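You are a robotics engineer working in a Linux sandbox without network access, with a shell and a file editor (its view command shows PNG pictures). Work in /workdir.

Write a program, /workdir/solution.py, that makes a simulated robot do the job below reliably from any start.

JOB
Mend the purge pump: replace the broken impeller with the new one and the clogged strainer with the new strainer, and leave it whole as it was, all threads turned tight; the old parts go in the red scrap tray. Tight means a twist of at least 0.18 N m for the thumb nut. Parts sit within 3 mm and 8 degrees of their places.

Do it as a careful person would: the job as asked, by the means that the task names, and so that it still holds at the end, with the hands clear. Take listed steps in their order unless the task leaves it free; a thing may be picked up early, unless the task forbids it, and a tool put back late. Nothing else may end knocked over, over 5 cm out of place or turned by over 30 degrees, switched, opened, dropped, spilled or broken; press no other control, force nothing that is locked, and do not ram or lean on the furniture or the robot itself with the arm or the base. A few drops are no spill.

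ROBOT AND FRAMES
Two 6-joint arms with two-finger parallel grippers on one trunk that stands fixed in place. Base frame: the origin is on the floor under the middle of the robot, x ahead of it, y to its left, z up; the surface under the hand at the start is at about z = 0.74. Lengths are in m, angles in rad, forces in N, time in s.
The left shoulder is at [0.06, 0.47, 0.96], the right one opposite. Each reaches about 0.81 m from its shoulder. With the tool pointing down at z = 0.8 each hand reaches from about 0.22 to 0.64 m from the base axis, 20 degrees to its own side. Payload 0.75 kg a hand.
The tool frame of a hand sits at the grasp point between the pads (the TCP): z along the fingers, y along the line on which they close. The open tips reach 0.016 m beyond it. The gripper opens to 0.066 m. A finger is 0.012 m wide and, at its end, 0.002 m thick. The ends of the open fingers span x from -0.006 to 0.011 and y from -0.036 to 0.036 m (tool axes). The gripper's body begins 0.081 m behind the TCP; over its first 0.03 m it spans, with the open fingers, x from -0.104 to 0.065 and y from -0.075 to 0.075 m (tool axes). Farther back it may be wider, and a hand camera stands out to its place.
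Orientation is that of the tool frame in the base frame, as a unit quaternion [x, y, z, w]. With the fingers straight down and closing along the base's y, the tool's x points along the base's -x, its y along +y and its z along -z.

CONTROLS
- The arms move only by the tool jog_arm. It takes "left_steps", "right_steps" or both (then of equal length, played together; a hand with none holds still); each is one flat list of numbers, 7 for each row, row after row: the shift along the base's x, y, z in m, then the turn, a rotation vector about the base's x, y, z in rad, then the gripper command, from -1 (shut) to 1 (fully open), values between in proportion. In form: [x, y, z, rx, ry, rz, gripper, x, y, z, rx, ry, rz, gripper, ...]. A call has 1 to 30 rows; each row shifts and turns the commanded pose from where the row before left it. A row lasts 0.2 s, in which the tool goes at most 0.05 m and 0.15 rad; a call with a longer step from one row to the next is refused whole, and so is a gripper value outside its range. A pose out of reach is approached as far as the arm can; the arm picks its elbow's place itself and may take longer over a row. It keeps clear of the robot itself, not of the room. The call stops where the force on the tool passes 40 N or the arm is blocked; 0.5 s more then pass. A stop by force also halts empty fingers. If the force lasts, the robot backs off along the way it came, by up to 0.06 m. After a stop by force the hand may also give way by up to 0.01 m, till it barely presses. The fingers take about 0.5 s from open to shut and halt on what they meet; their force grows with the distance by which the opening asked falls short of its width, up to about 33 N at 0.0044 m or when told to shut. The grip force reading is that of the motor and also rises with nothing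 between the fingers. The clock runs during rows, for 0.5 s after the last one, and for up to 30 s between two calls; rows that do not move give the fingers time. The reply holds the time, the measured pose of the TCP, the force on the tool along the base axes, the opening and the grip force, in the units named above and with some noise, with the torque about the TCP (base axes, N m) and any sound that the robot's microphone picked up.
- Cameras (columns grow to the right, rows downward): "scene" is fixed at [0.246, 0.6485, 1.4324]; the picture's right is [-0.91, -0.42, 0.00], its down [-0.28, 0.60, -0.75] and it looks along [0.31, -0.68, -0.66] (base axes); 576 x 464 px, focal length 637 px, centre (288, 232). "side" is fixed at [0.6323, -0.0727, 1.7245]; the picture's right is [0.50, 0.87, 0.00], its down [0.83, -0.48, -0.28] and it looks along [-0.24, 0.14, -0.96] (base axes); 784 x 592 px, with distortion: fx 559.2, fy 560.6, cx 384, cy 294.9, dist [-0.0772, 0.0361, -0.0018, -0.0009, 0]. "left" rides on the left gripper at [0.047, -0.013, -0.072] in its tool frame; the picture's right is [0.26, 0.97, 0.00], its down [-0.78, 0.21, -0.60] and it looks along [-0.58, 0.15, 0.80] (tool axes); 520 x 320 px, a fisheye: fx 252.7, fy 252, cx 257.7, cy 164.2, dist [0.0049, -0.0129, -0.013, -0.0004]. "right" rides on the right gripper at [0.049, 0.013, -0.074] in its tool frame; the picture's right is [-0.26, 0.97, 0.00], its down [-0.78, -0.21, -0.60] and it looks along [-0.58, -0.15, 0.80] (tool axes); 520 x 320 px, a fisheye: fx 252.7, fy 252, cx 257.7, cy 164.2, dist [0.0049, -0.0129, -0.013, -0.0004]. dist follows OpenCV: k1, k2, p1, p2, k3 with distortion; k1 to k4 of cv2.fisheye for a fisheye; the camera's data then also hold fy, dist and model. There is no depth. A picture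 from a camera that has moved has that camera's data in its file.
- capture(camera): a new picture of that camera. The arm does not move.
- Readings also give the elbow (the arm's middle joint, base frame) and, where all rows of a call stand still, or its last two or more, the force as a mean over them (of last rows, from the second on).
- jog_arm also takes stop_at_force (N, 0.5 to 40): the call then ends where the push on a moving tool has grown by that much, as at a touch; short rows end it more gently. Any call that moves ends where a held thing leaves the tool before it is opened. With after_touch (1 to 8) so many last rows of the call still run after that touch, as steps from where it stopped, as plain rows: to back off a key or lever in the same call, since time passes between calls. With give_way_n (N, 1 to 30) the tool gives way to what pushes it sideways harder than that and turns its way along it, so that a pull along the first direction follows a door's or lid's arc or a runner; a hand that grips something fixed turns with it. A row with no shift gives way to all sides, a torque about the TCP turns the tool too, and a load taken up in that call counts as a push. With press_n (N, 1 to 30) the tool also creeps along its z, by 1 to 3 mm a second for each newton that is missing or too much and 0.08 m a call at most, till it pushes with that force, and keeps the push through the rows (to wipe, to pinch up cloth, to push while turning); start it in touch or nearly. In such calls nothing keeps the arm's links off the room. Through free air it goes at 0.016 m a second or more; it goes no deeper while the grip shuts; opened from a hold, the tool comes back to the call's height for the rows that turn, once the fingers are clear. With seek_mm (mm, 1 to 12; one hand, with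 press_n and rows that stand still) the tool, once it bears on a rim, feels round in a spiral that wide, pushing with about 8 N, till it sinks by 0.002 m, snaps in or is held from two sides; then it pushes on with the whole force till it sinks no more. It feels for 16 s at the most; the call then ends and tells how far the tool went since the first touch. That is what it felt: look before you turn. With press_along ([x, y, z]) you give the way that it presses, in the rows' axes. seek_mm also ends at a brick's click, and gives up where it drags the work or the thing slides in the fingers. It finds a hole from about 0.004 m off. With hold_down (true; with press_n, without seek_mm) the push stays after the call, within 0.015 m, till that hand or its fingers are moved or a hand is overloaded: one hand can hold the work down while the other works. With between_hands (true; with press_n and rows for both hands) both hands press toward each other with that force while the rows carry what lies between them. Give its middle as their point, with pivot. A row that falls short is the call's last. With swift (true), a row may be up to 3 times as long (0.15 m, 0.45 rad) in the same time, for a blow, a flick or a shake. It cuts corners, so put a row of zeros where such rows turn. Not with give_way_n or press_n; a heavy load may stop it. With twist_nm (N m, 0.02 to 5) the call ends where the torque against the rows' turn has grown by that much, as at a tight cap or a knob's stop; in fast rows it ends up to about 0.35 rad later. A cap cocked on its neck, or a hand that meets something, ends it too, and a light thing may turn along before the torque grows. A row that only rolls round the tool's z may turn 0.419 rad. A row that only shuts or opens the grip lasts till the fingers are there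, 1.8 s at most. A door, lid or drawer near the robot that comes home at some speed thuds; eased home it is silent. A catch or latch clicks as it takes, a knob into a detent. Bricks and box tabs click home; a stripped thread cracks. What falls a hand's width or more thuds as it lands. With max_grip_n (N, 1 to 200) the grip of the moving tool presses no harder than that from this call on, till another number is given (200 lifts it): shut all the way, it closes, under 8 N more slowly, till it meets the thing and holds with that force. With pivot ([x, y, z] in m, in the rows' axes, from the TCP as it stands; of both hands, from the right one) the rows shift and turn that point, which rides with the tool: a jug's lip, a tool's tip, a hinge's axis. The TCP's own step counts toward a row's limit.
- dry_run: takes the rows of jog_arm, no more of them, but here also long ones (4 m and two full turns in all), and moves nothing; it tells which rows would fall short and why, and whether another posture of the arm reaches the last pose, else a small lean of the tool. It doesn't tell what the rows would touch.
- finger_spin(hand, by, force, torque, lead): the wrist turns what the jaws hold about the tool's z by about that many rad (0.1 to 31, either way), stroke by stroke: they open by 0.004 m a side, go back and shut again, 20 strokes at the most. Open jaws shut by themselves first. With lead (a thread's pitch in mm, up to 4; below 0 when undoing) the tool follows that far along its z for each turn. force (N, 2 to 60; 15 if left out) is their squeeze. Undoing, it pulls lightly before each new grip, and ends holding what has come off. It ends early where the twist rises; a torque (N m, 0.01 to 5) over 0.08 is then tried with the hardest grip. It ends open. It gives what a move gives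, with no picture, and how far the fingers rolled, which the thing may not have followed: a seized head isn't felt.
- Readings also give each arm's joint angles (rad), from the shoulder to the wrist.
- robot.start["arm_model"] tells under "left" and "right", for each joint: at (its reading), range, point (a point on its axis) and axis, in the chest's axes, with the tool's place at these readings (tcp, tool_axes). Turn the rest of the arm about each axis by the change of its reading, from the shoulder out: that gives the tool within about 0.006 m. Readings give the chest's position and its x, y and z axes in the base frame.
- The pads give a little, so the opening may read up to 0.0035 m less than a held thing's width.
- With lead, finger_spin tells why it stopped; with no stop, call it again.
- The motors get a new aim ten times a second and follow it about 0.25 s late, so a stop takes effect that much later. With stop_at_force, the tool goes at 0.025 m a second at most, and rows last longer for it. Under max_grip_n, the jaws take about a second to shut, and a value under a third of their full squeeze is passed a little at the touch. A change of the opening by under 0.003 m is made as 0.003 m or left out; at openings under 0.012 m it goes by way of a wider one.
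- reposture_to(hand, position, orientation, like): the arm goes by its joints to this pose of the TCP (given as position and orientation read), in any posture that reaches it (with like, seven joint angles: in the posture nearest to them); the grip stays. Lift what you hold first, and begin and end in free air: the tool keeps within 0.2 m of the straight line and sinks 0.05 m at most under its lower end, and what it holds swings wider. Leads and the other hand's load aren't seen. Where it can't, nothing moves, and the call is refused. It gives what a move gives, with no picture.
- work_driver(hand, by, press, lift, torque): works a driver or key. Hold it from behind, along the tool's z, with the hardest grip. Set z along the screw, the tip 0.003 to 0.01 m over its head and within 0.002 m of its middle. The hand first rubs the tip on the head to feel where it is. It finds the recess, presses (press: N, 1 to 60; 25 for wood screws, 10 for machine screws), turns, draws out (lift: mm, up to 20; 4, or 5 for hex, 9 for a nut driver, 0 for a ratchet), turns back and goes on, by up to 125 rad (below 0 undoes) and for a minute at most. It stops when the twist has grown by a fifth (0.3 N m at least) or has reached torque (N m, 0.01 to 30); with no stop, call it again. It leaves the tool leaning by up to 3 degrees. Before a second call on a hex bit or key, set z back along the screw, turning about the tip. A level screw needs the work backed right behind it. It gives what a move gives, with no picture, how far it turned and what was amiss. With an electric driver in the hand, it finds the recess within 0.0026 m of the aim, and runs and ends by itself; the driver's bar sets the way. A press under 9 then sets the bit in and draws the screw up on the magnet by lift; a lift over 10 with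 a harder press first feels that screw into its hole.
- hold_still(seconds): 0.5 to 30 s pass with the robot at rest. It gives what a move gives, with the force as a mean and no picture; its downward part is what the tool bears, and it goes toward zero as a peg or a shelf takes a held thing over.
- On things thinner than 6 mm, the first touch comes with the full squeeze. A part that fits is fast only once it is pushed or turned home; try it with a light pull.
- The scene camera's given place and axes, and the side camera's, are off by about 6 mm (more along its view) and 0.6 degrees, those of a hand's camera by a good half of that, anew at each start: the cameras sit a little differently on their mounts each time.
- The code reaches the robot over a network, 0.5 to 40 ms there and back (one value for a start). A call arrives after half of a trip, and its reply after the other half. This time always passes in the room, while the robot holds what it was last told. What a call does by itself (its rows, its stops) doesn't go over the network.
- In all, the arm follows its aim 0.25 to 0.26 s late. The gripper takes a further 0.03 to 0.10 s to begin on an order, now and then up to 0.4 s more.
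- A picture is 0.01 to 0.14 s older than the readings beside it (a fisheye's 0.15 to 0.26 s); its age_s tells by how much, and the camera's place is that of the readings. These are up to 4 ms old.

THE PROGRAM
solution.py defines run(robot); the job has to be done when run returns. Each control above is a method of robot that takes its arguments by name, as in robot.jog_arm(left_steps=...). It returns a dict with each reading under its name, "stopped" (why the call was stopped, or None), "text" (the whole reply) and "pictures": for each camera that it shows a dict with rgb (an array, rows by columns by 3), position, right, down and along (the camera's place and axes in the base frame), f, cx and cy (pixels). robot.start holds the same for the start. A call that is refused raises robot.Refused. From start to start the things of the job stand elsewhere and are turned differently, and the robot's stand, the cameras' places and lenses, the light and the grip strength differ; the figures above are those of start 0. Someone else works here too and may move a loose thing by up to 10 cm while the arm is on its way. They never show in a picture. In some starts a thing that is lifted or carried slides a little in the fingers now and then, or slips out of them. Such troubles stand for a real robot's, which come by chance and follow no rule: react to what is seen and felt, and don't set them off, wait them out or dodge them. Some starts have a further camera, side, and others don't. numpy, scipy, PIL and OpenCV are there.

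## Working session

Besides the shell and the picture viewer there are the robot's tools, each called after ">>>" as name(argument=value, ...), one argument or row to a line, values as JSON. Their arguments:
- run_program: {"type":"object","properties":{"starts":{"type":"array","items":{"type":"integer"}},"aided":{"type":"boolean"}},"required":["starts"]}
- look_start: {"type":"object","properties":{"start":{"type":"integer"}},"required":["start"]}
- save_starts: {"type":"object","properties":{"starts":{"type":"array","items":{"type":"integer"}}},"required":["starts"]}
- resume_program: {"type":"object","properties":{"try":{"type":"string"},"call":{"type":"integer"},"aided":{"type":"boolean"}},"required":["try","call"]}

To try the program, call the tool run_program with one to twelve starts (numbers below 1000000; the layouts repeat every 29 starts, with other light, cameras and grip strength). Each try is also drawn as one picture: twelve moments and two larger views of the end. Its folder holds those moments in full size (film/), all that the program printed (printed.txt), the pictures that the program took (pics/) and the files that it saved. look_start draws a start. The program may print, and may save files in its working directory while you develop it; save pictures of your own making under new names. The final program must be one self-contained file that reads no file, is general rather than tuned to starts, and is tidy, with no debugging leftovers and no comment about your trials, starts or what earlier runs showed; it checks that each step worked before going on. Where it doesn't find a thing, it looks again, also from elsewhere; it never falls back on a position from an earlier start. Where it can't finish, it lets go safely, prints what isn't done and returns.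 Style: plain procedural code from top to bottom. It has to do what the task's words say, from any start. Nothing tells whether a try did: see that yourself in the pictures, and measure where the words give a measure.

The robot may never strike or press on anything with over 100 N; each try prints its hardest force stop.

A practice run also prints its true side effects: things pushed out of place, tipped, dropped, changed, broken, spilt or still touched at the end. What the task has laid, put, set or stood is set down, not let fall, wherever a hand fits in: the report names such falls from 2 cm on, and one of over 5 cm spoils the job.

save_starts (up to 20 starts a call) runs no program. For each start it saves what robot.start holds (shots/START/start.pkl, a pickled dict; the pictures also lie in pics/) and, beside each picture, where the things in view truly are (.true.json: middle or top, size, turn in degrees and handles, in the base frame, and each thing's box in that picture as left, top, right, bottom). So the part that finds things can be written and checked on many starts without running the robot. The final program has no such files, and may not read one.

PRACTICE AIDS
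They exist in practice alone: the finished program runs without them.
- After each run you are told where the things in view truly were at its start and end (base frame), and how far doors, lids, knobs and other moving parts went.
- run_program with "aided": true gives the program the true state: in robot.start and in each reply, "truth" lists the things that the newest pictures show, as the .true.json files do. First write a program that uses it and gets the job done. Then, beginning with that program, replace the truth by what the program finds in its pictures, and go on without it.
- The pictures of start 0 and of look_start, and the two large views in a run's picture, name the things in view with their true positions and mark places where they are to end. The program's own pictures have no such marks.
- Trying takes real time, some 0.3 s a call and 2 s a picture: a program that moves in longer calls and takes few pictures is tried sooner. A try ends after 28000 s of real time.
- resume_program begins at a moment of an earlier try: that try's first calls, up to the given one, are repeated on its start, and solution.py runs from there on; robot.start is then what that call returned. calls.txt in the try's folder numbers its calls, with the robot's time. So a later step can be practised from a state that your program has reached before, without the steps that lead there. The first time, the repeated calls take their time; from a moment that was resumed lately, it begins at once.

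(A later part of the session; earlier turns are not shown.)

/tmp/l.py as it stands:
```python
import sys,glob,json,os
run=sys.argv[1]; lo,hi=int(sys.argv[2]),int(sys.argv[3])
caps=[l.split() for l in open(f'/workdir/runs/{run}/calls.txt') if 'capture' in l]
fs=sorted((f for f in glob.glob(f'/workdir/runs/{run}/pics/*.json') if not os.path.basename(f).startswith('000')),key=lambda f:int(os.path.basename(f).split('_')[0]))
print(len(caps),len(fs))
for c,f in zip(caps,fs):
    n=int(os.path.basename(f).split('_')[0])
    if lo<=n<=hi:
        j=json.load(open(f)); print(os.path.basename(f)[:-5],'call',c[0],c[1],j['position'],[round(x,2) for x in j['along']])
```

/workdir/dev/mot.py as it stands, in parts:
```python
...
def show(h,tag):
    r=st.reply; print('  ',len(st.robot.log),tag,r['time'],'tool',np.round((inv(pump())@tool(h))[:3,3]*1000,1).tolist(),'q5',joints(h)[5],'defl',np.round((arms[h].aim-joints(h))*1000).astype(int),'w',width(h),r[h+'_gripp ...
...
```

>>> run_program(
  starts=[159,160,161,162,163,164,165,166,167,168,169,170],
)

```text
start 159: the program ran to its end; ended at 1034 s after 654 calls; force stops 0; side effects: none; picture: runs/041_start159/film.png
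truly, at the start (base frame, m): purge pump body middle [0.375, 0.033, 0.793], turned -89.0 degrees; new impeller middle [0.5, 0.053, 0.762], turned 20.0 degrees; new strainer middle [0.359, 0.212, 0.763], turned 86.0 degrees; pump cover middle [0.375, 0.033, 0.826], turned -89.0 degrees; thumb nut middle [0.374, 0.099, 0.832], turned -89.0 degrees; thumb nut middle [0.376, -0.033, 0.832], turned -89.0 degrees; red scrap tray top [0.503, -0.154, 0.753], turned -89.0 degrees; purge pump parts board middle [0.431, 0.08, 0.744], turned -89.0 degrees; red scrap tray middle [0.503, -0.154, 0.761], turned -89.0 degrees; folded teal t-shirt middle [0.373, -0.358, 0.771], turned -89.0 degrees; folded teal t-shirt middle [0.367, -0.353, 0.75], turned -91.0 degrees
truly, at the end (base frame, m): purge pump body middle [0.376, 0.036, 0.793], turned -88.0 degrees; new impeller middle [0.375, 0.058, 0.816], turned 12.0 degrees; new strainer middle [0.377, 0.007, 0.817], turned 69.0 degrees; pump cover middle [0.377, 0.035, 0.826], turned -88.0 degrees; thumb nut middle [0.374, 0.102, 0.832], turned -56.0 degrees; thumb nut middle [0.378, -0.03, 0.832], turned -50.0 degrees; broken impeller middle [0.508, -0.174, 0.766], turned -116.0 degrees; clogged strainer middle [0.527, -0.119, 0.767], turned -108.0 degrees; red scrap tray top [0.506, -0.152, 0.753], turned -89.0 degrees; folded teal t-shirt middle [0.373, -0.358, 0.771], turned -89.0 degrees; folded teal t-shirt middle [0.367, -0.353, 0.75], turned -91.0 degrees; red long-sleeved top middle [0.5, 0.498, 0.768], its own corners (two of the hem, then the upper outer ends) [[0.513, 0.414, 0.744], [0.469, 0.423, 0.741], [0.427, 0.502, 0.755], [0.498, 0.558, 0.755]], the middle of its top edge [0.419, 0.519, 0.753], 15% lying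 open; yellow t-shirt middle [0.593, -0.345, 0.769], its own corners (two of the hem, then the upper outer ends) [[0.642, -0.365, 0.742], [0.576, -0.36, 0.741], [0.508, -0.365, 0.741], [0.659, -0.307, 0.741]], the middle of its top edge [0.539, -0.33, 0.762], 20% lying open; red scrap tray middle [0.506, -0.152, 0.761], turned -89.0 degrees; purge pump parts board middle [0.433, 0.082, 0.744], turned -89.0 degrees
Trouble trying to screw the left nut tight: the left arm stopped in row 5 (left hand): the held thing left the tool; the commanded pose is now the measured one
The pump is mended.

start 160: the program ran to its end; ended at 1005 s after 652 calls; force stops 0; side effects: none; picture: runs/041_start160/film.png
truly, at the start (base frame, m): purge pump body middle [0.445, -0.005, 0.793], turned -81.0 degrees; new impeller middle [0.586, 0.155, 0.762], turned 8.0 degrees; new strainer middle [0.362, 0.158, 0.763], turned 98.0 degrees; pump cover middle [0.445, -0.005, 0.826], turned -81.0 degrees; thumb nut middle [0.435, 0.061, 0.832], turned -81.0 degrees; thumb nut middle [0.455, -0.07, 0.832], turned -81.0 degrees; red scrap tray top [0.55, -0.255, 0.753], turned -90.0 degrees; purge pump parts board middle [0.48, -0.02, 0.744], turned -90.0 degrees; red scrap tray middle [0.55, -0.255, 0.761], turned -90.0 degrees; folded teal t-shirt middle [0.423, -0.458, 0.771], turned -89.0 degrees; red long-sleeved top middle [0.55, 0.398, 0.768], its own corners (two of the hem, then the upper outer ends) [[0.563, 0.314, 0.744], [0.519, 0.323, 0.741], [0.477, 0.402, 0.755], [0.548, 0.458, 0.755]], the middle of its top edge [0.469, 0.419, 0.753], 15% lying open; folded teal t-shirt middle [0.416, -0.453, 0.75], turned -91.0 degrees
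truly, at the end (base frame, m): purge pump body middle [0.418, -0.01, 0.793], turned -77.0 degrees; new impeller middle [0.413, 0.011, 0.816], turned -13.0 degrees; pump cover middle [0.419, -0.009, 0.826], turned -77.0 degrees; thumb nut middle [0.403, 0.054, 0.832], turned 55.0 degrees; thumb nut middle [0.433, -0.075, 0.832], turned -29.0 degrees; broken impeller middle [0.556, -0.228, 0.766], turned -101.0 degrees; clogged strainer middle [0.532, -0.283, 0.767], turned -105.0 degrees; red scrap tray top [0.553, -0.254, 0.753], turned -90.0 degrees; folded teal t-shirt middle [0.423, -0.458, 0.771], turned -89.0 degrees; folded teal t-shirt middle [0.416, -0.453, 0.75], turned -91.0 degrees; red long-sleeved top middle [0.55, 0.398, 0.768], its own corners (two of the hem, then the upper outer ends) [[0.563, 0.314, 0.744], [0.519, 0.323, 0.741], [0.477, 0.402, 0.755], [0.548, 0.458, 0.755]], the middle of its top edge [0.469, 0.419, 0.753], 15% lying open; red scrap tray middle [0.553, -0.254, 0.761], turned -90.0 degrees; yellow t-shirt middle [0.643, -0.445, 0.769], its own corners (two of the hem, then the upper outer ends) [[0.692, -0.465, 0.742], [0.626, -0.46, 0.741], [0.558, -0.465, 0.741], [0.709, -0.407, 0.741]], the middle of its top edge [0.589, -0.43, 0.762], 20% lying open
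The pump is mended.

start 161: the program ran to its end; ended at 1013 s after 658 calls; force stops 0; side effects: none; picture: runs/041_start161/film.png
truly, at the start (base frame, m): purge pump body middle [0.406, 0.012, 0.793], turned -114.0 degrees; new impeller middle [0.572, 0.018, 0.762], turned -99.0 degrees; new strainer middle [0.372, 0.196, 0.763], turned -96.0 degrees; pump cover middle [0.406, 0.012, 0.826], turned -114.0 degrees; thumb nut middle [0.433, 0.073, 0.832], turned -114.0 degrees; thumb nut middle [0.379, -0.048, 0.832], turned -114.0 degrees; red scrap tray top [0.5, -0.205, 0.753], turned -90.0 degrees; red scrap tray middle [0.5, -0.205, 0.761], turned -90.0 degrees; purge pump parts board middle [0.43, 0.03, 0.744], turned -90.0 degrees; folded teal t-shirt middle [0.373, -0.408, 0.771], turned -89.0 degrees; folded teal t-shirt middle [0.367, -0.402, 0.75], turned -91.0 degrees
truly, at the end (base frame, m): purge pump body middle [0.408, 0.014, 0.793], turned -113.0 degrees; new impeller middle [0.417, 0.034, 0.816], turned 6.0 degrees; new strainer middle [0.397, -0.012, 0.817], turned -111.0 degrees; pump cover middle [0.409, 0.013, 0.826], turned -113.0 degrees; thumb nut middle [0.434, 0.075, 0.832], turned 56.0 degrees; thumb nut middle [0.382, -0.046, 0.832], turned 6.0 degrees; broken impeller middle [0.503, -0.231, 0.766], turned -139.0 degrees; clogged strainer middle [0.523, -0.173, 0.767], turned -134.0 degrees; red scrap tray top [0.502, -0.205, 0.753], turned -90.0 degrees; folded teal t-shirt middle [0.373, -0.408, 0.771], turned -89.0 degrees; folded teal t-shirt middle [0.367, -0.402, 0.75], turned -91.0 degrees; red long-sleeved top middle [0.5, 0.448, 0.768], its own corners (two of the hem, then the upper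 outer ends) [[0.513, 0.364, 0.744], [0.469, 0.373, 0.741], [0.427, 0.452, 0.755], [0.498, 0.508, 0.755]], the middle of its top edge [0.419, 0.469, 0.753], 15% lying open; yellow t-shirt middle [0.594, -0.395, 0.769], its own corners (two of the hem, then the upper outer ends) [[0.642, -0.415, 0.742], [0.576, -0.409, 0.741], [0.508, -0.415, 0.741], [0.659, -0.357, 0.741]], the middle of its top edge [0.539, -0.38, 0.762], 20% lying open; red scrap tray middle [0.502, -0.205, 0.761], turned -90.0 degrees
Trouble trying to fit the new impeller: the new impeller does not go into its seat
The pump is mended.

start 162: the program ran to its end; ended at 1020 s after 651 calls; force stops 0; side effects: none; picture: runs/041_start162/film.png
truly, at the start (base frame, m): purge pump body middle [0.446, -0.041, 0.793], turned -86.0 degrees; new impeller middle [0.469, 0.212, 0.762], turned -9.0 degrees; new strainer middle [0.405, 0.175, 0.763], turned -18.0 degrees; pump cover middle [0.446, -0.041, 0.826], turned -86.0 degrees; thumb nut middle [0.441, 0.025, 0.832], turned -86.0 degrees; thumb nut middle [0.451, -0.107, 0.832], turned -86.0 degrees; red scrap tray top [0.5, -0.255, 0.753], turned -90.0 degrees; red scrap tray middle [0.5, -0.255, 0.761], turned -90.0 degrees; purge pump parts board middle [0.43, -0.02, 0.744], turned -90.0 degrees; folded teal t-shirt middle [0.373, -0.458, 0.771], turned -89.0 degrees; folded teal t-shirt middle [0.366, -0.453, 0.75], turned -91.0 degrees; red long-sleeved top middle [0.5, 0.398, 0.768], its own corners (two of the hem, then the upper outer ends) [[0.513, 0.314, 0.744], [0.469, 0.323, 0.741], [0.427, 0.402, 0.755], [0.498, 0.458, 0.755]], the middle of its top edge [0.419, 0.419, 0.753], 15% lying open; yellow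 t-shirt middle [0.593, -0.445, 0.769], its own corners (two of the hem, then the upper outer ends) [[0.642, -0.465, 0.742], [0.576, -0.46, 0.741], [0.508, -0.465, 0.741], [0.659, -0.407, 0.741]], the middle of its top edge [0.539, -0.43, 0.762], 20% lying open
truly, at the end (base frame, m): purge pump body middle [0.442, -0.04, 0.793], turned -84.0 degrees; new impeller middle [0.44, -0.018, 0.816], turned -29.0 degrees; new strainer middle [0.446, -0.069, 0.817], turned -11.0 degrees; pump cover middle [0.443, -0.039, 0.826], turned -84.0 degrees; thumb nut middle [0.435, 0.026, 0.832], turned 103.0 degrees; thumb nut middle [0.449, -0.105, 0.832], turned 29.0 degrees; broken impeller middle [0.502, -0.228, 0.766], turned -110.0 degrees; clogged strainer middle [0.5, -0.28, 0.767], turned -111.0 degrees; red scrap tray top [0.501, -0.255, 0.753], turned -90.0 degrees; folded teal t-shirt middle [0.373, -0.458, 0.771], turned -89.0 degrees; folded teal t-shirt middle [0.366, -0.453, 0.75], turned -91.0 degrees; red long-sleeved top middle [0.5, 0.398, 0.768], its own corners (two of the hem, then the upper outer ends) [[0.513, 0.314, 0.744], [0.469, 0.323, 0.741], [0.427, 0.402, 0.755], [0.498, 0.458, 0.755]], the middle of its top edge [0.419, 0.419, 0.753], 15% lying open; red scrap tray middle [0.501, -0.255, 0.761], turned -90.0 degrees; yellow t-shirt middle [0.593, -0.445, 0.769], its own corners (two of the hem, then the upper outer ends) [[0.642, -0.465, 0.742], [0.576, -0.46, 0.741], [0.508, -0.465, 0.741], [0.659, -0.407, 0.741]], the middle of its top edge [0.539, -0.43, 0.762], 20% lying open
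The pump is mended.

start 163: the program ran to its end; ended at 1406 s after 554 calls; force stops 0; side effects: none; picture: runs/041_start163/film.png
truly, at the start (base frame, m): purge pump body middle [0.439, -0.06, 0.793], turned -120.0 degrees; new impeller middle [0.534, 0.21, 0.762], turned 37.0 degrees; new strainer middle [0.471, 0.106, 0.763], turned 116.0 degrees; pump cover middle [0.439, -0.06, 0.826], turned -120.0 degrees; thumb nut middle [0.472, -0.003, 0.832], turned -120.0 degrees; thumb nut middle [0.406, -0.117, 0.832], turned -120.0 degrees; red scrap tray top [0.55, -0.255, 0.753], turned -90.0 degrees; purge pump parts board middle [0.48, -0.02, 0.744], turned -90.0 degrees; red scrap tray middle [0.55, -0.255, 0.761], turned -90.0 degrees
truly, at the end (base frame, m): purge pump body middle [0.393, -0.003, 0.793], turned -115.0 degrees; new impeller middle [0.439, 0.188, 0.762], turned 38.0 degrees; new strainer middle [0.472, 0.105, 0.763], turned 116.0 degrees; pump cover middle [0.393, -0.003, 0.826], turned -115.0 degrees; thumb nut middle [0.145, -0.153, 0.059], turned 85.0 degrees; thumb nut middle [0.365, -0.063, 0.832], turned -115.0 degrees; red scrap tray top [0.55, -0.256, 0.753], turned -90.0 degrees; folded teal t-shirt middle [0.423, -0.458, 0.771], turned -89.0 degrees; folded teal t-shirt middle [0.416, -0.453, 0.75], turned -91.0 degrees; red long-sleeved top middle [0.55, 0.398, 0.768], its own corners (two of the hem, then the upper outer ends) [[0.563, 0.314, 0.744], [0.519, 0.323, 0.741], [0.477, 0.402, 0.755], [0.548, 0.458, 0.755]], the middle of its top edge [0.469, 0.419, 0.753], 15% lying open; red scrap tray middle [0.55, -0.256, 0.761], turned -90.0 degrees; yellow t-shirt middle [0.643, -0.445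, 0.769], its own corners (two of the hem, then the upper outer ends) [[0.692, -0.465, 0.742], [0.626, -0.46, 0.741], [0.558, -0.465, 0.741], [0.709, -0.407, 0.741]], the middle of its top edge [0.589, -0.43, 0.762], 20% lying open
Trouble trying to take off the left nut: the left arm stopped in row 4 (left hand): the held thing left the tool; the commanded pose is now the measured one
Trouble trying to take off the left nut: the left nut is not to be seen
Trouble trying to take off the left nut: the left nut is not to be seen
Trouble trying to take off the left nut: the left nut is not to be seen
Trouble trying to take off the left nut: the left nut is not to be seen
Trouble trying to take off the left nut: the left nut is not to be seen
Trouble trying to take off the left nut: the left nut is not to be seen
Not done: take off the left nut; take off the right nut; take off the cover; put the broken impeller in the tray; fit the new impeller; put the clogged strainer in the tray; fit the new strainer; fit the cover; screw the left nut tight; screw the right nut tight; put the pump back in its place

start 164: the program ran to its end; ended at 941 s after 599 calls; force stops 0; side effects: none; picture: runs/041_start164/film.png
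truly, at the start (base frame, m): purge pump body middle [0.316, -0.088, 0.793], turned -80.0 degrees; new impeller middle [0.476, 0.102, 0.762], turned -95.0 degrees; new strainer middle [0.36, 0.045, 0.763], turned -90.0 degrees; pump cover middle [0.316, -0.088, 0.826], turned -80.0 degrees; thumb nut middle [0.304, -0.023, 0.832], turned -80.0 degrees; thumb nut middle [0.328, -0.153, 0.832], turned -80.0 degrees; red scrap tray top [0.487, -0.066, 0.753], turned 92.0 degrees; red long-sleeved top middle [0.45, 0.298, 0.768], its own corners (two of the hem, then the upper outer ends) [[0.463, 0.214, 0.744], [0.419, 0.223, 0.741], [0.377, 0.302, 0.755], [0.448, 0.358, 0.755]], the middle of its top edge [0.369, 0.319, 0.753], 15% lying open; red scrap tray middle [0.487, -0.066, 0.761], turned 92.0 degrees; purge pump parts board middle [0.38, -0.12, 0.744], turned -90.0 degrees; folded teal t-shirt middle [0.323, -0.558, 0.771], turned -89.0 degrees; yellow t-shirt middle [0.543, -0.545, 0.769], its own corners (two of the hem, then the upper outer ends) [[0.592, -0.565, 0.742], [0.526, -0.56, 0.741], [0.458, -0.565, 0.741], [0.609, -0.507, 0.741]], the middle of its top edge [0.489, -0.53, 0.762], 20% lying open; folded teal t-shirt middle [0.316, -0.553, 0.75], turned -91.0 degrees
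truly, at the end (base frame, m): purge pump body middle [0.32, -0.088, 0.793], turned -79.0 degrees; new impeller middle [0.315, -0.066, 0.816], turned -122.0 degrees; new strainer middle [0.325, -0.115, 0.817], turned -124.0 degrees; pump cover middle [0.32, -0.087, 0.826], turned -79.0 degrees; thumb nut middle [0.307, -0.023, 0.832], turned 114.0 degrees; thumb nut middle [0.333, -0.152, 0.832], turned 65.0 degrees; broken impeller middle [0.491, -0.039, 0.766], turned -91.0 degrees; clogged strainer middle [0.492, -0.091, 0.767], turned -89.0 degrees; red scrap tray top [0.49, -0.067, 0.753], turned 92.0 degrees; folded teal t-shirt middle [0.323, -0.558, 0.771], turned -89.0 degrees; folded teal t-shirt middle [0.316, -0.553, 0.75], turned -91.0 degrees; red long-sleeved top middle [0.45, 0.298, 0.768], its own corners (two of the hem, then the upper outer ends) [[0.463, 0.214, 0.744], [0.419, 0.223, 0.741], [0.377, 0.302, 0.755], [0.448, 0.358, 0.755]], the middle of its top edge [0.369, 0.319, 0.753], 15% lying open; yellow t-shirt middle [0.543, -0.545, 0.769], its own corners (two of the hem, then the upper outer ends) [[0.592, -0.565, 0.742], [0.526, -0.56, 0.741], [0.458, -0.565, 0.741], [0.609, -0.507, 0.741]], the middle of its top edge [0.489, -0.53, 0.762], 20% lying open; purge pump parts board middle [0.383, -0.121, 0.744], turned -90.0 degrees
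The pump is mended.

start 165: the program ran to its end; ended at 1099 s after 708 calls; force stops 0; side effects: none; picture: runs/041_start165/film.png
truly, at the start (base frame, m): purge pump body middle [0.461, 0.065, 0.793], turned -89.0 degrees; new impeller middle [0.518, 0.291, 0.762], turned 34.0 degrees; new strainer middle [0.441, 0.212, 0.763], turned -7.0 degrees; pump cover middle [0.461, 0.065, 0.826], turned -89.0 degrees; thumb nut middle [0.459, 0.131, 0.832], turned -89.0 degrees; thumb nut middle [0.462, -0.001, 0.832], turned -89.0 degrees; red scrap tray top [0.6, -0.205, 0.753], turned -90.0 degrees; purge pump parts board middle [0.53, 0.03, 0.744], turned -90.0 degrees; red scrap tray middle [0.6, -0.205, 0.761], turned -90.0 degrees; folded teal t-shirt middle [0.473, -0.408, 0.771], turned -89.0 degrees; folded teal t-shirt middle [0.467, -0.403, 0.75], turned -91.0 degrees; red long-sleeved top middle [0.6, 0.448, 0.768], its own corners (two of the hem, then the upper outer ends) [[0.613, 0.364, 0.744], [0.569, 0.373, 0.741], [0.527, 0.452, 0.755], [0.598, 0.508, 0.755]], the middle of its top edge [0.519, 0.469, 0.753], 15% lying open
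truly, at the end (base frame, m): purge pump body middle [0.46, 0.061, 0.793], turned -89.0 degrees; new impeller middle [0.459, 0.082, 0.816], turned 12.0 degrees; new strainer middle [0.459, 0.032, 0.817], turned -16.0 degrees; pump cover middle [0.46, 0.061, 0.826], turned -89.0 degrees; thumb nut middle [0.459, 0.127, 0.832], turned 58.0 degrees; thumb nut middle [0.46, -0.005, 0.832], turned 28.0 degrees; broken impeller middle [0.603, -0.18, 0.766], turned -117.0 degrees; clogged strainer middle [0.582, -0.232, 0.767], turned -117.0 degrees; red scrap tray top [0.603, -0.204, 0.753], turned -90.0 degrees; folded teal t-shirt middle [0.473, -0.408, 0.771], turned -89.0 degrees; folded teal t-shirt middle [0.467, -0.403, 0.75], turned -91.0 degrees; red long-sleeved top middle [0.6, 0.448, 0.768], its own corners (two of the hem, then the upper outer ends) [[0.613, 0.364, 0.744], [0.569, 0.373, 0.741], [0.527, 0.452, 0.755], [0.598, 0.508, 0.755]], the middle of its top edge [0.519, 0.469, 0.753], 15% lying open
Trouble trying to fit the new strainer: the new strainer does not show where it was
The pump is mended.

start 166: the program ran to its end; ended at 1055 s after 683 calls; force stops 0; side effects: none; picture: runs/041_start166/film.png
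truly, at the start (base frame, m): purge pump body middle [0.471, 0.042, 0.793], turned -90.0 degrees; new impeller middle [0.617, 0.235, 0.762], turned -166.0 degrees; new strainer middle [0.457, 0.173, 0.763], turned 89.0 degrees; pump cover middle [0.471, 0.042, 0.826], turned -90.0 degrees; thumb nut middle [0.471, 0.108, 0.832], turned -90.0 degrees; thumb nut middle [0.471, -0.024, 0.832], turned -90.0 degrees; red scrap tray top [0.55, -0.155, 0.753], turned -90.0 degrees; red scrap tray middle [0.55, -0.155, 0.761], turned -90.0 degrees; folded teal t-shirt middle [0.423, -0.358, 0.771], turned -89.0 degrees; folded teal t-shirt middle [0.417, -0.353, 0.75], turned -91.0 degrees; purge pump parts board middle [0.48, 0.08, 0.744], turned -90.0 degrees; yellow t-shirt middle [0.643, -0.345, 0.769], its own corners (two of the hem, then the upper outer ends) [[0.692, -0.365, 0.742], [0.626, -0.36, 0.741], [0.558, -0.365, 0.741], [0.709, -0.307, 0.741]], the middle of its top edge [0.589, -0.33, 0.762], 20% lying open
truly, at the end (base frame, m): purge pump body middle [0.469, 0.039, 0.793], turned -90.0 degrees; new impeller middle [0.469, 0.06, 0.816], turned 164.0 degrees; new strainer middle [0.468, 0.01, 0.817], turned 71.0 degrees; pump cover middle [0.469, 0.038, 0.826], turned -90.0 degrees; thumb nut middle [0.469, 0.105, 0.832], turned 61.0 degrees; thumb nut middle [0.47, -0.027, 0.832], turned 4.0 degrees; broken impeller middle [0.558, -0.126, 0.766], turned -110.0 degrees; clogged strainer middle [0.555, -0.177, 0.767], turned -109.0 degrees; red scrap tray top [0.554, -0.155, 0.753], turned -90.0 degrees; folded teal t-shirt middle [0.423, -0.358, 0.771], turned -89.0 degrees; folded teal t-shirt middle [0.417, -0.353, 0.75], turned -91.0 degrees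; red long-sleeved top middle [0.55, 0.498, 0.768], its own corners (two of the hem, then the upper outer ends) [[0.563, 0.414, 0.744], [0.519, 0.423, 0.741], [0.477, 0.502, 0.755], [0.548, 0.558, 0.755]], the middle of its top edge [0.469, 0.519, 0.753], 15% lying open; yellow t-shirt middle [0.643, -0.345, 0.769], its own corners (two of the hem, then the upper outer ends) [[0.692, -0.365, 0.742], [0.626, -0.36, 0.741], [0.558, -0.365, 0.741], [0.709, -0.307, 0.741]], the middle of its top edge [0.589, -0.33, 0.762], 20% lying open; red scrap tray middle [0.554, -0.155, 0.761], turned -90.0 degrees
The pump is mended.

start 167: the program ran to its end; ended at 1015 s after 645 calls; force stops 0; side effects: none; picture: runs/041_start167/film.png
truly, at the start (base frame, m): purge pump body middle [0.438, 0.02, 0.793], turned -92.0 degrees; new impeller middle [0.583, 0.165, 0.762], turned 89.0 degrees; new strainer middle [0.386, 0.242, 0.763], turned -159.0 degrees; pump cover middle [0.438, 0.02, 0.826], turned -92.0 degrees; thumb nut middle [0.441, 0.086, 0.832], turned -92.0 degrees; thumb nut middle [0.436, -0.046, 0.832], turned -92.0 degrees; red scrap tray top [0.5, -0.205, 0.753], turned -90.0 degrees; red scrap tray middle [0.5, -0.205, 0.761], turned -90.0 degrees; purge pump parts board middle [0.43, 0.03, 0.744], turned -90.0 degrees; folded teal t-shirt middle [0.373, -0.408, 0.771], turned -89.0 degrees; folded teal t-shirt middle [0.367, -0.403, 0.75], turned -91.0 degrees; yellow t-shirt middle [0.593, -0.395, 0.769], its own corners (two of the hem, then the upper outer ends) [[0.642, -0.415, 0.742], [0.576, -0.41, 0.741], [0.508, -0.415, 0.741], [0.659, -0.357, 0.741]], the middle of its top edge [0.539, -0.38, 0.762], 20% lying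 open; red long-sleeved top middle [0.5, 0.448, 0.768], its own corners (two of the hem, then the upper outer ends) [[0.513, 0.364, 0.744], [0.469, 0.373, 0.741], [0.427, 0.452, 0.755], [0.498, 0.508, 0.755]], the middle of its top edge [0.419, 0.469, 0.753], 15% lying open
truly, at the end (base frame, m): purge pump body middle [0.432, 0.008, 0.793], turned -90.0 degrees; new impeller middle [0.432, 0.03, 0.816], turned 66.0 degrees; new strainer middle [0.433, -0.021, 0.817], turned 148.0 degrees; pump cover middle [0.433, 0.007, 0.826], turned -90.0 degrees; thumb nut middle [0.432, 0.074, 0.832], turned 108.0 degrees; thumb nut middle [0.433, -0.058, 0.832], turned -77.0 degrees; broken impeller middle [0.504, -0.228, 0.766], turned -115.0 degrees; clogged strainer middle [0.52, -0.175, 0.767], turned -107.0 degrees; red scrap tray top [0.501, -0.205, 0.753], turned -90.0 degrees; folded teal t-shirt middle [0.373, -0.408, 0.771], turned -89.0 degrees; folded teal t-shirt middle [0.367, -0.403, 0.75], turned -91.0 degrees; red long-sleeved top middle [0.5, 0.448, 0.768], its own corners (two of the hem, then the upper outer ends) [[0.513, 0.364, 0.744], [0.469, 0.373, 0.741], [0.427, 0.452, 0.755], [0.498, 0.508, 0.755]], the middle of its top edge [0.419, 0.469, 0.753], 15% lying open; yellow t-shirt middle [0.593, -0.395, 0.769], its own corners (two of the hem, then the upper outer ends) [[0.642, -0.415, 0.742], [0.576, -0.41, 0.741], [0.508, -0.415, 0.741], [0.659, -0.357, 0.741]], the middle of its top edge [0.539, -0.38, 0.762], 20% lying open; red scrap tray middle [0.501, -0.205, 0.761], turned -90.0 degrees
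The pump is mended.

start 168: the program ran to its end; ended at 1191 s after 772 calls; force stops 0; side effects: none; picture: runs/041_start168/film.png
truly, at the start (base frame, m): purge pump body middle [0.476, 0.039, 0.793], turned -64.0 degrees; new impeller middle [0.586, 0.265, 0.762], turned 176.0 degrees; new strainer middle [0.383, 0.194, 0.763], turned -172.0 degrees; pump cover middle [0.476, 0.039, 0.826], turned -64.0 degrees; thumb nut middle [0.446, 0.099, 0.832], turned -64.0 degrees; thumb nut middle [0.505, -0.02, 0.832], turned -64.0 degrees; red scrap tray top [0.55, -0.205, 0.753], turned -90.0 degrees; red scrap tray middle [0.55, -0.205, 0.761], turned -90.0 degrees; purge pump parts board middle [0.48, 0.03, 0.744], turned -90.0 degrees; folded teal t-shirt middle [0.423, -0.408, 0.771], turned -89.0 degrees; folded teal t-shirt middle [0.417, -0.403, 0.75], turned -91.0 degrees
truly, at the end (base frame, m): purge pump body middle [0.472, 0.035, 0.793], turned -62.0 degrees; new impeller middle [0.462, 0.055, 0.816], turned 144.0 degrees; new strainer middle [0.485, 0.01, 0.817], turned 67.0 degrees; pump cover middle [0.473, 0.037, 0.826], turned -62.0 degrees; thumb nut middle [0.442, 0.094, 0.832], turned 68.0 degrees; thumb nut middle [0.503, -0.023, 0.832], turned 6.0 degrees; broken impeller middle [0.559, -0.225, 0.766], turned -89.0 degrees; clogged strainer middle [0.574, -0.174, 0.767], turned -80.0 degrees; red scrap tray top [0.553, -0.205, 0.753], turned -90.0 degrees; folded teal t-shirt middle [0.423, -0.408, 0.771], turned -89.0 degrees; folded teal t-shirt middle [0.417, -0.403, 0.75], turned -91.0 degrees; red long-sleeved top middle [0.55, 0.448, 0.768], its own corners (two of the hem, then the upper outer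 ends) [[0.563, 0.364, 0.744], [0.519, 0.373, 0.741], [0.477, 0.452, 0.755], [0.548, 0.508, 0.755]], the middle of its top edge [0.469, 0.469, 0.753], 15% lying open; red scrap tray middle [0.553, -0.205, 0.761], turned -90.0 degrees; yellow t-shirt middle [0.643, -0.395, 0.769], its own corners (two of the hem, then the upper outer ends) [[0.692, -0.415, 0.742], [0.626, -0.41, 0.741], [0.558, -0.415, 0.741], [0.709, -0.357, 0.741]], the middle of its top edge [0.589, -0.38, 0.762], 20% lying open
Trouble trying to fit the new strainer: the new strainer does not go into its seat
The pump is mended.

start 169: the program ran to its end; ended at 977 s after 632 calls; force stops 0; side effects: none; picture: runs/041_start169/film.png
truly, at the start (base frame, m): purge pump body middle [0.376, 0.003, 0.793], turned -52.0 degrees; new impeller middle [0.441, 0.173, 0.762], turned -62.0 degrees; new strainer middle [0.405, 0.244, 0.763], turned -43.0 degrees; pump cover middle [0.376, 0.003, 0.826], turned -52.0 degrees; thumb nut middle [0.335, 0.055, 0.832], turned -52.0 degrees; thumb nut middle [0.417, -0.048, 0.832], turned -52.0 degrees; red scrap tray top [0.492, -0.207, 0.753], turned -91.0 degrees; purge pump parts board middle [0.426, 0.03, 0.744], turned -91.0 degrees; red scrap tray middle [0.492, -0.207, 0.761], turned -91.0 degrees; folded teal t-shirt middle [0.373, -0.408, 0.771], turned -89.0 degrees; folded teal t-shirt middle [0.367, -0.403, 0.75], turned -91.0 degrees; red long-sleeved top middle [0.5, 0.448, 0.768], its own corners (two of the hem, then the upper outer ends) [[0.513, 0.364, 0.744], [0.469, 0.373, 0.741], [0.427, 0.452, 0.755], [0.498, 0.508, 0.755]], the middle of its top edge [0.419, 0.469, 0.753], 15% lying open
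truly, at the end (base frame, m): purge pump body middle [0.38, 0.003, 0.793], turned -49.0 degrees; new impeller middle [0.366, 0.02, 0.816], turned -79.0 degrees; new strainer middle [0.399, -0.018, 0.817], turned -62.0 degrees; pump cover middle [0.38, 0.003, 0.826], turned -49.0 degrees; thumb nut middle [0.337, 0.053, 0.832], turned 144.0 degrees; thumb nut middle [0.423, -0.047, 0.832], turned -42.0 degrees; broken impeller middle [0.494, -0.231, 0.766], turned -79.0 degrees; clogged strainer middle [0.514, -0.178, 0.767], turned -69.0 degrees; red scrap tray top [0.495, -0.207, 0.753], turned -91.0 degrees; folded teal t-shirt middle [0.373, -0.408, 0.771], turned -89.0 degrees; folded teal t-shirt middle [0.367, -0.403, 0.75], turned -91.0 degrees; red long-sleeved top middle [0.5, 0.448, 0.768], its own corners (two of the hem, then the upper outer ends) [[0.513, 0.364, 0.744], [0.469, 0.373, 0.741], [0.427, 0.452, 0.755], [0.498, 0.508, 0.755]], the middle of its top edge [0.419, 0.469, 0.753], 15% lying open; red scrap tray middle [0.495, -0.207, 0.761], turned -91.0 degrees; yellow t-shirt middle [0.593, -0.395, 0.769], its own corners (two of the hem, then the upper outer ends) [[0.642, -0.415, 0.742], [0.576, -0.41, 0.741], [0.508, -0.415, 0.741], [0.659, -0.357, 0.741]], the middle of its top edge [0.539, -0.38, 0.762], 20% lying open
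The pump is mended.

start 170: the program ran to its end; ended at 1135 s after 754 calls; force stops 0; side effects: none; picture: runs/041_start170/film.png
truly, at the start (base frame, m): purge pump body middle [0.406, -0.014, 0.793], turned -53.0 degrees; new impeller middle [0.569, 0.058, 0.762], turned 15.0 degrees; new strainer middle [0.413, 0.174, 0.763], turned 44.0 degrees; pump cover middle [0.406, -0.014, 0.826], turned -53.0 degrees; thumb nut middle [0.366, 0.039, 0.832], turned -53.0 degrees; thumb nut middle [0.446, -0.067, 0.832], turned -53.0 degrees; red scrap tray top [0.5, -0.255, 0.753], turned -90.0 degrees; purge pump parts board middle [0.43, -0.02, 0.744], turned -90.0 degrees; red scrap tray middle [0.5, -0.255, 0.761], turned -90.0 degrees; folded teal t-shirt middle [0.373, -0.458, 0.771], turned -89.0 degrees; red long-sleeved top middle [0.5, 0.398, 0.768], its own corners (two of the hem, then the upper outer ends) [[0.513, 0.314, 0.744], [0.469, 0.323, 0.741], [0.427, 0.402, 0.755], [0.498, 0.458, 0.755]], the middle of its top edge [0.419, 0.419, 0.753], 15% lying open
truly, at the end (base frame, m): purge pump body middle [0.406, -0.027, 0.793], turned -48.0 degrees; new impeller middle [0.391, -0.01, 0.816], turned 8.0 degrees; new strainer middle [0.425, -0.048, 0.817], turned 15.0 degrees; pump cover middle [0.405, -0.026, 0.826], turned -48.0 degrees; thumb nut middle [0.362, 0.022, 0.832], turned 57.0 degrees; thumb nut middle [0.45, -0.076, 0.832], turned 12.0 degrees; broken impeller middle [0.506, -0.282, 0.766], turned -81.0 degrees; clogged strainer middle [0.525, -0.227, 0.767], turned -70.0 degrees; red scrap tray top [0.505, -0.259, 0.753], turned -90.0 degrees; folded teal t-shirt middle [0.373, -0.458, 0.771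], turned -89.0 degrees; folded teal t-shirt middle [0.366, -0.453, 0.75], turned -91.0 degrees; red long-sleeved top middle [0.5, 0.398, 0.768], its own corners (two of the hem, then the upper outer ends) [[0.513, 0.314, 0.744], [0.469, 0.323, 0.741], [0.427, 0.402, 0.755], [0.498, 0.458, 0.755]], the middle of its top edge [0.419, 0.419, 0.753], 15% lying open; red scrap tray middle [0.505, -0.259, 0.761], turned -90.0 degrees; yellow t-shirt middle [0.593, -0.445, 0.769], its own corners (two of the hem, then the upper outer ends) [[0.642, -0.465, 0.742], [0.576, -0.46, 0.741], [0.508, -0.465, 0.741], [0.659, -0.407, 0.741]], the middle of its top edge [0.539, -0.43, 0.762], 20% lying open
Trouble trying to fit the new strainer: the new strainer does not go into its seat
Trouble trying to fit the new strainer: the new strainer does not show where it was
The pump is mended.
```

```bash
cd /workdir; for d in runs/041_*; do echo "== $d"; cut -c1-160 $d/printed.txt; done
```

```text
== runs/041_start159
Trouble trying to screw the left nut tight: the left arm stopped in row 5 (left hand): the held thing left the tool; the commanded pose is now the measured one
The pump is mended.
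== runs/041_start160
The pump is mended.
== runs/041_start161
Trouble trying to fit the new impeller: the new impeller does not go into its seat
The pump is mended.
== runs/041_start162
The pump is mended.
== runs/041_start163
Trouble trying to take off the left nut: the left arm stopped in row 4 (left hand): the held thing left the tool; the commanded pose is now the measured one
Trouble trying to take off the left nut: the left nut is not to be seen
Trouble trying to take off the left nut: the left nut is not to be seen
Trouble trying to take off the left nut: the left nut is not to be seen
Trouble trying to take off the left nut: the left nut is not to be seen
Trouble trying to take off the left nut: the left nut is not to be seen
Trouble trying to take off the left nut: the left nut is not to be seen
Not done: take off the left nut; take off the right nut; take off the cover; put the broken impeller in the tray; fit the new impeller; put the clogged strainer
== runs/041_start164
The pump is mended.
== runs/041_start165
Trouble trying to fit the new strainer: the new strainer does not show where it was
The pump is mended.
== runs/041_start166
The pump is mended.
== runs/041_start167
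The pump is mended.
== runs/041_start168
Trouble trying to fit the new strainer: the new strainer does not go into its seat
The pump is mended.
== runs/041_start169
The pump is mended.
== runs/041_start170
Trouble trying to fit the new strainer: the new strainer does not go into its seat
Trouble trying to fit the new strainer: the new strainer does not show where it was
The pump is mended.
```

```bash
cd /workdir; cmp solution.py dev/solution_v11.py && echo same; python3 dev/leans.py 041; python3 /tmp/l.py 041_start160 395 480
```

```text
same
041_start159 minbend 0.67@321 | r309:0.33>0.32 x4 l346:0.30>0.26 x3
041_start160 minbend 0.47@429 | l390:0.37>0.36 x3 l449:0.38>0.34 x3
041_start161 minbend 0.21@340 | r310:0.33>0.34 x4 l349:0.67>0.66 x3
041_start162 minbend 0.48@417 | r341:0.27>0.28 x4 l432:0.28>0.26 x3
041_start163 minbend 9.00@0 | 
041_start164 minbend 0.40@386 | r310:0.30>0.30 x4 l405:0.48>0.48 x3
041_start165 minbend 0.50@423 | r350:0.31>0.31 x4 l467:0.29>0.26 x3
041_start166 minbend 0.52@424 | r351:0.31>0.30 x4 l387:0.29>0.26 x3 l440:0.30>0.27 x3
041_start167 minbend 0.39@422 | l315:0.30>0.30 x4 r343:0.37>0.39 x4 l382:0.31>0.30 x3 l437:0.37>0.32 x3
041_start168 minbend 0.47@520 | l469:0.48>0.47 x4 l536:0.49>0.42 x3
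041_start169 minbend 0.45@405 | 
041_start170 minbend 0.44@409 | l409:0.55>0.56 x7 l465:0.43>0.41 x3 l537:0.42>0.40 x5
119 119
396_right call 349 568.0 [0.3829, -0.0846, 0.9614] [0.49, 0.39, -0.78]
398_right call 351 569.4 [0.3834, -0.0844, 0.9341] [0.49, 0.39, -0.78]
402_right call 354 572.7 [0.3838, -0.0832, 0.9122] [0.48, 0.38, -0.79]
406_right call 358 577.7 [0.3828, -0.0846, 0.9284] [0.49, 0.39, -0.78]
409_right call 361 582.7 [0.5026, -0.2707, 0.9616] [0.59, 0.1, -0.8]
412_right call 364 586.2 [0.4827, -0.2991, 0.9087] [0.58, 0.09, -0.81]
418_right call 370 592.8 [0.4839, -0.2982, 0.8945] [0.58, 0.09, -0.81]
423_left call 374 603.0 [0.3382, 0.2302, 0.8848] [0.3, -0.8, -0.53]
425_left call 376 604.4 [0.3375, 0.2298, 0.855] [0.3, -0.8, -0.53]
429_left call 380 608.9 [0.3353, 0.2267, 0.8339] [0.33, -0.79, -0.52]
436_left call 387 616.1 [0.3401, 0.2293, 0.8435] [0.27, -0.81, -0.52]
439_left call 390 621.1 [0.3685, 0.0129, 0.951] [0.62, -0.58, -0.53]
441_left call 392 623.2 [0.3701, 0.0098, 0.9114] [0.61, -0.57, -0.55]
449_left call 400 631.4 [0.3705, 0.009, 0.8904] [0.6, -0.56, -0.57]
456_right call 406 644.2 [0.3739, -0.2578, 0.9017] [0.62, -0.15, -0.77]
458_right call 408 645.6 [0.3745, -0.2565, 0.8717] [0.63, -0.15, -0.76]
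461_right call 411 649.0 [0.3739, -0.2575, 0.8509] [0.62, -0.16, -0.77]
464_right call 414 652.5 [0.3738, -0.2582, 0.861] [0.62, -0.16, -0.77]
467_right call 417 657.7 [0.4049, -0.045, 0.9642] [0.63, -0.0, -0.78]
469_right call 419 660.2 [0.3695, -0.0462, 0.9444] [0.63, -0.04, -0.78]
479_right call 428 670.0 [0.3734, -0.0455, 0.918] [0.63, -0.05, -0.78]
```

```bash
cd /workdir; python3 /tmp/l.py 041_start163 150 235; echo; python3 /tmp/l.py 041_start168 425 540; echo; python3 /tmp/l.py 041_start170 410 520
```

```text
185 185
159_left call 130 221.2 [0.3919, 0.0936, 0.9274] [0.39, -0.43, -0.82]
170_left call 140 240.5 [0.3925, 0.0939, 0.9291] [0.39, -0.43, -0.81]
183_left call 151 261.2 [0.3927, 0.0932, 0.9284] [0.39, -0.43, -0.82]
188_left call 156 267.7 [0.391, 0.0952, 0.9441] [0.38, -0.42, -0.82]
197_left call 164 278.6 [0.3908, 0.0947, 0.9843] [0.39, -0.41, -0.82]
199_left call 166 282.5 [0.1942, 0.2302, 1.0427] [0.59, 0.17, -0.79]
201_left call 168 285.3 [0.2825, 0.0597, 1.039] [0.59, 0.18, -0.79]
203_left call 170 288.1 [0.4008, 0.2115, 1.0412] [0.57, 0.19, -0.8]
207_right call 173 294.0 [0.19, -0.2244, 1.0404] [0.61, -0.11, -0.79]
209_right call 175 296.7 [0.2768, -0.0534, 1.0421] [0.61, -0.11, -0.79]
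211_right call 177 299.5 [0.4001, -0.2026, 1.0439] [0.61, -0.12, -0.78]
215_left call 180 309.1 [0.4191, -0.0085, 1.0331] [0.16, 0.56, -0.81]
217_left call 182 317.3 [0.3815, 0.1041, 1.0263] [0.56, -0.35, -0.75]
220_left call 184 326.5 [0.5165, 0.2551, 0.9512] [-0.2, 0.6, -0.78]
223_left call 187 335.9 [0.4296, 0.3321, 0.9548] [0.58, -0.02, -0.81]
227_left call 190 344.8 [0.3814, 0.0318, 0.9663] [0.11, 0.62, -0.77]
229_left call 192 353.2 [0.3434, 0.1428, 0.9701] [0.5, -0.29, -0.82]
233_right call 195 367.2 [0.4678, -0.0622, 1.038] [-0.49, 0.31, -0.82]
235_right call 197 375.7 [0.3521, -0.0836, 1.0315] [0.51, 0.42, -0.75]

144 144
427_left call 379 609.3 [0.2994, 0.1649, 0.8842] [0.84, 0.22, -0.49]
429_left call 381 610.8 [0.3016, 0.1647, 0.853] [0.84, 0.22, -0.49]
432_left call 384 614.1 [0.2997, 0.1694, 0.8292] [0.85, 0.19, -0.49]
437_left call 389 619.3 [0.3023, 0.165, 0.839] [0.83, 0.25, -0.5]
440_left call 392 624.9 [0.3684, 0.0021, 0.9414] [0.65, -0.61, -0.45]
442_left call 394 627.0 [0.3698, -0.0001, 0.9063] [0.65, -0.6, -0.46]
452_left call 404 637.4 [0.3701, -0.0006, 0.8864] [0.64, -0.6, -0.48]
469_left call 420 667.7 [0.3678, 0.0038, 0.9456] [0.65, -0.61, -0.46]
471_left call 422 671.8 [0.189, 0.221, 1.0463] [0.59, 0.15, -0.8]
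473_left call 424 674.5 [0.2822, 0.0534, 1.0508] [0.58, 0.15, -0.8]
476_left call 426 677.3 [0.403, 0.205, 1.0468] [0.59, 0.16, -0.79]
479_right call 429 683.2 [0.191, -0.2301, 1.0448] [0.58, -0.11, -0.81]
481_right call 431 685.9 [0.2838, -0.0607, 1.0481] [0.57, -0.11, -0.81]
483_right call 433 688.6 [0.4009, -0.2092, 1.049] [0.59, -0.11, -0.8]
486_left call 436 697.7 [0.408, 0.123, 0.969] [-0.02, 0.57, -0.82]
488_left call 438 705.1 [0.3447, 0.2234, 0.9659] [0.58, -0.23, -0.78]
491_left call 440 713.8 [0.3935, 0.1458, 0.917] [0.15, 0.57, -0.81]
493_left call 442 715.2 [0.3952, 0.1449, 0.8788] [0.15, 0.58, -0.8]
496_left call 445 718.6 [0.3952, 0.144, 0.8571] [0.14, 0.58, -0.8]
502_left call 451 726.7 [0.3947, 0.1439, 0.883] [0.15, 0.57, -0.81]
511_left call 460 743.4 [0.3829, 0.1588, 0.8969] [0.58, -0.15, -0.8]
514_left call 463 748.3 [0.3416, 0.145, 0.8825] [0.88, 0.05, -0.48]
516_left call 465 749.6 [0.3454, 0.1413, 0.854] [0.87, 0.05, -0.48]
520_left call 468 753.0 [0.3455, 0.1438, 0.8318] [0.88, 0.03, -0.48]
524_left call 472 756.9 [0.3456, 0.1402, 0.8427] [0.87, 0.08, -0.48]
527_left call 475 762.0 [0.3668, 0.0036, 0.9497] [0.65, -0.62, -0.44]
529_left call 477 764.1 [0.3696, -0.0008, 0.9093] [0.64, -0.6, -0.48]
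536_left call 484 771.3 [0.3723, -0.0033, 0.8915] [0.63, -0.59, -0.51]

143 143
416_right call 369 588.8 [0.3787, -0.0802, 0.9577] [0.49, 0.44, -0.76]
418_right call 371 590.2 [0.381, -0.0826, 0.9308] [0.49, 0.44, -0.75]
421_right call 374 593.5 [0.3807, -0.081, 0.9066] [0.48, 0.43, -0.76]
426_right call 379 599.8 [0.3808, -0.0818, 0.9257] [0.49, 0.45, -0.75]
429_right call 382 604.4 [0.4505, -0.2764, 0.9573] [0.6, 0.24, -0.76]
432_right call 385 608.1 [0.4741, -0.242, 0.9023] [0.6, 0.23, -0.77]
438_right call 391 614.6 [0.4736, -0.2422, 0.8895] [0.6, 0.23, -0.77]
443_left call 395 624.0 [0.3352, 0.1603, 0.884] [0.86, 0.09, -0.49]
445_left call 397 625.5 [0.3368, 0.1635, 0.8528] [0.86, 0.09, -0.5]
449_left call 401 629.7 [0.3384, 0.1652, 0.8294] [0.87, 0.06, -0.49]
453_left call 405 633.6 [0.3391, 0.1608, 0.8407] [0.86, 0.12, -0.49]
456_left call 408 638.7 [0.362, 0.0038, 0.9471] [0.64, -0.59, -0.49]
458_left call 410 640.8 [0.3643, 0.0056, 0.9093] [0.63, -0.59, -0.5]
465_left call 417 647.9 [0.3656, 0.0038, 0.8857] [0.63, -0.59, -0.51]
480_left call 431 670.9 [0.2949, 0.1316, 0.8497] [0.91, 0.33, -0.26]
486_left call 437 678.4 [0.1923, 0.2225, 1.0464] [0.57, 0.18, -0.8]
488_left call 439 681.2 [0.2811, 0.0532, 1.0465] [0.57, 0.19, -0.8]
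490_left call 441 683.9 [0.4019, 0.2007, 1.0453] [0.57, 0.19, -0.8]
494_right call 444 689.8 [0.1889, -0.2333, 1.0457] [0.6, -0.08, -0.79]
496_right call 446 692.5 [0.2762, -0.0627, 1.0461] [0.61, -0.08, -0.79]
498_right call 448 695.3 [0.3982, -0.212, 1.0455] [0.6, -0.09, -0.8]
501_left call 451 703.0 [0.3255, 0.2031, 0.9656] [0.54, -0.25, -0.8]
503_left call 453 706.3 [0.3023, 0.1618, 0.8815] [0.86, 0.04, -0.5]
505_left call 455 707.6 [0.304, 0.1625, 0.8537] [0.86, 0.05, -0.5]
508_left call 458 710.8 [0.3042, 0.1644, 0.8302] [0.87, 0.01, -0.5]
513_left call 463 716.2 [0.3077, 0.1591, 0.8426] [0.87, 0.07, -0.49]
516_left call 466 721.5 [0.3645, 0.0059, 0.9461] [0.64, -0.59, -0.5]
519_left call 468 723.6 [0.3621, 0.004, 0.9095] [0.63, -0.59, -0.5]
```

```bash
cd /workdir; python3 - <<'EOF'
import cv2,numpy as np,glob
L=[(160,449),(160,467),(160,469),(168,442),(168,452),(168,488),(170,458),(170,465),(170,480),(163,183),(163,188),(163,197)]
ims=[]
for s,n in L:
    im=cv2.imread(glob.glob(f'runs/041_start{s}/pics/{n:03d}_*.png')[0]); im=(255*(im/255.)**.75).astype(np.uint8); cv2.putText(im,f'{s}:{n}',(3,15),0,.5,(0,255,0),1); ims.append(im)
cv2.imwrite('dev/show.png',np.vstack([np.hstack(ims[i:i+3]) for i in range(0,len(ims),3)]))
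EOF
sed -n 150,165p runs/041_start163/calls.txt
```

```text
150 261.2 s jog_arm
151 261.2 s capture
152 262.9 s jog_arm
153 263.8 s jog_arm
154 265.7 s jog_arm
155 267.7 s jog_arm
156 267.7 s capture
157 272.5 s jog_arm
158 273.2 s jog_arm
159 274.1 s jog_arm
160 275.2 s jog_arm
161 275.9 s jog_arm
162 277.1 s jog_arm
163 278.6 s jog_arm
164 278.6 s capture
165 282.5 s jog_arm
```

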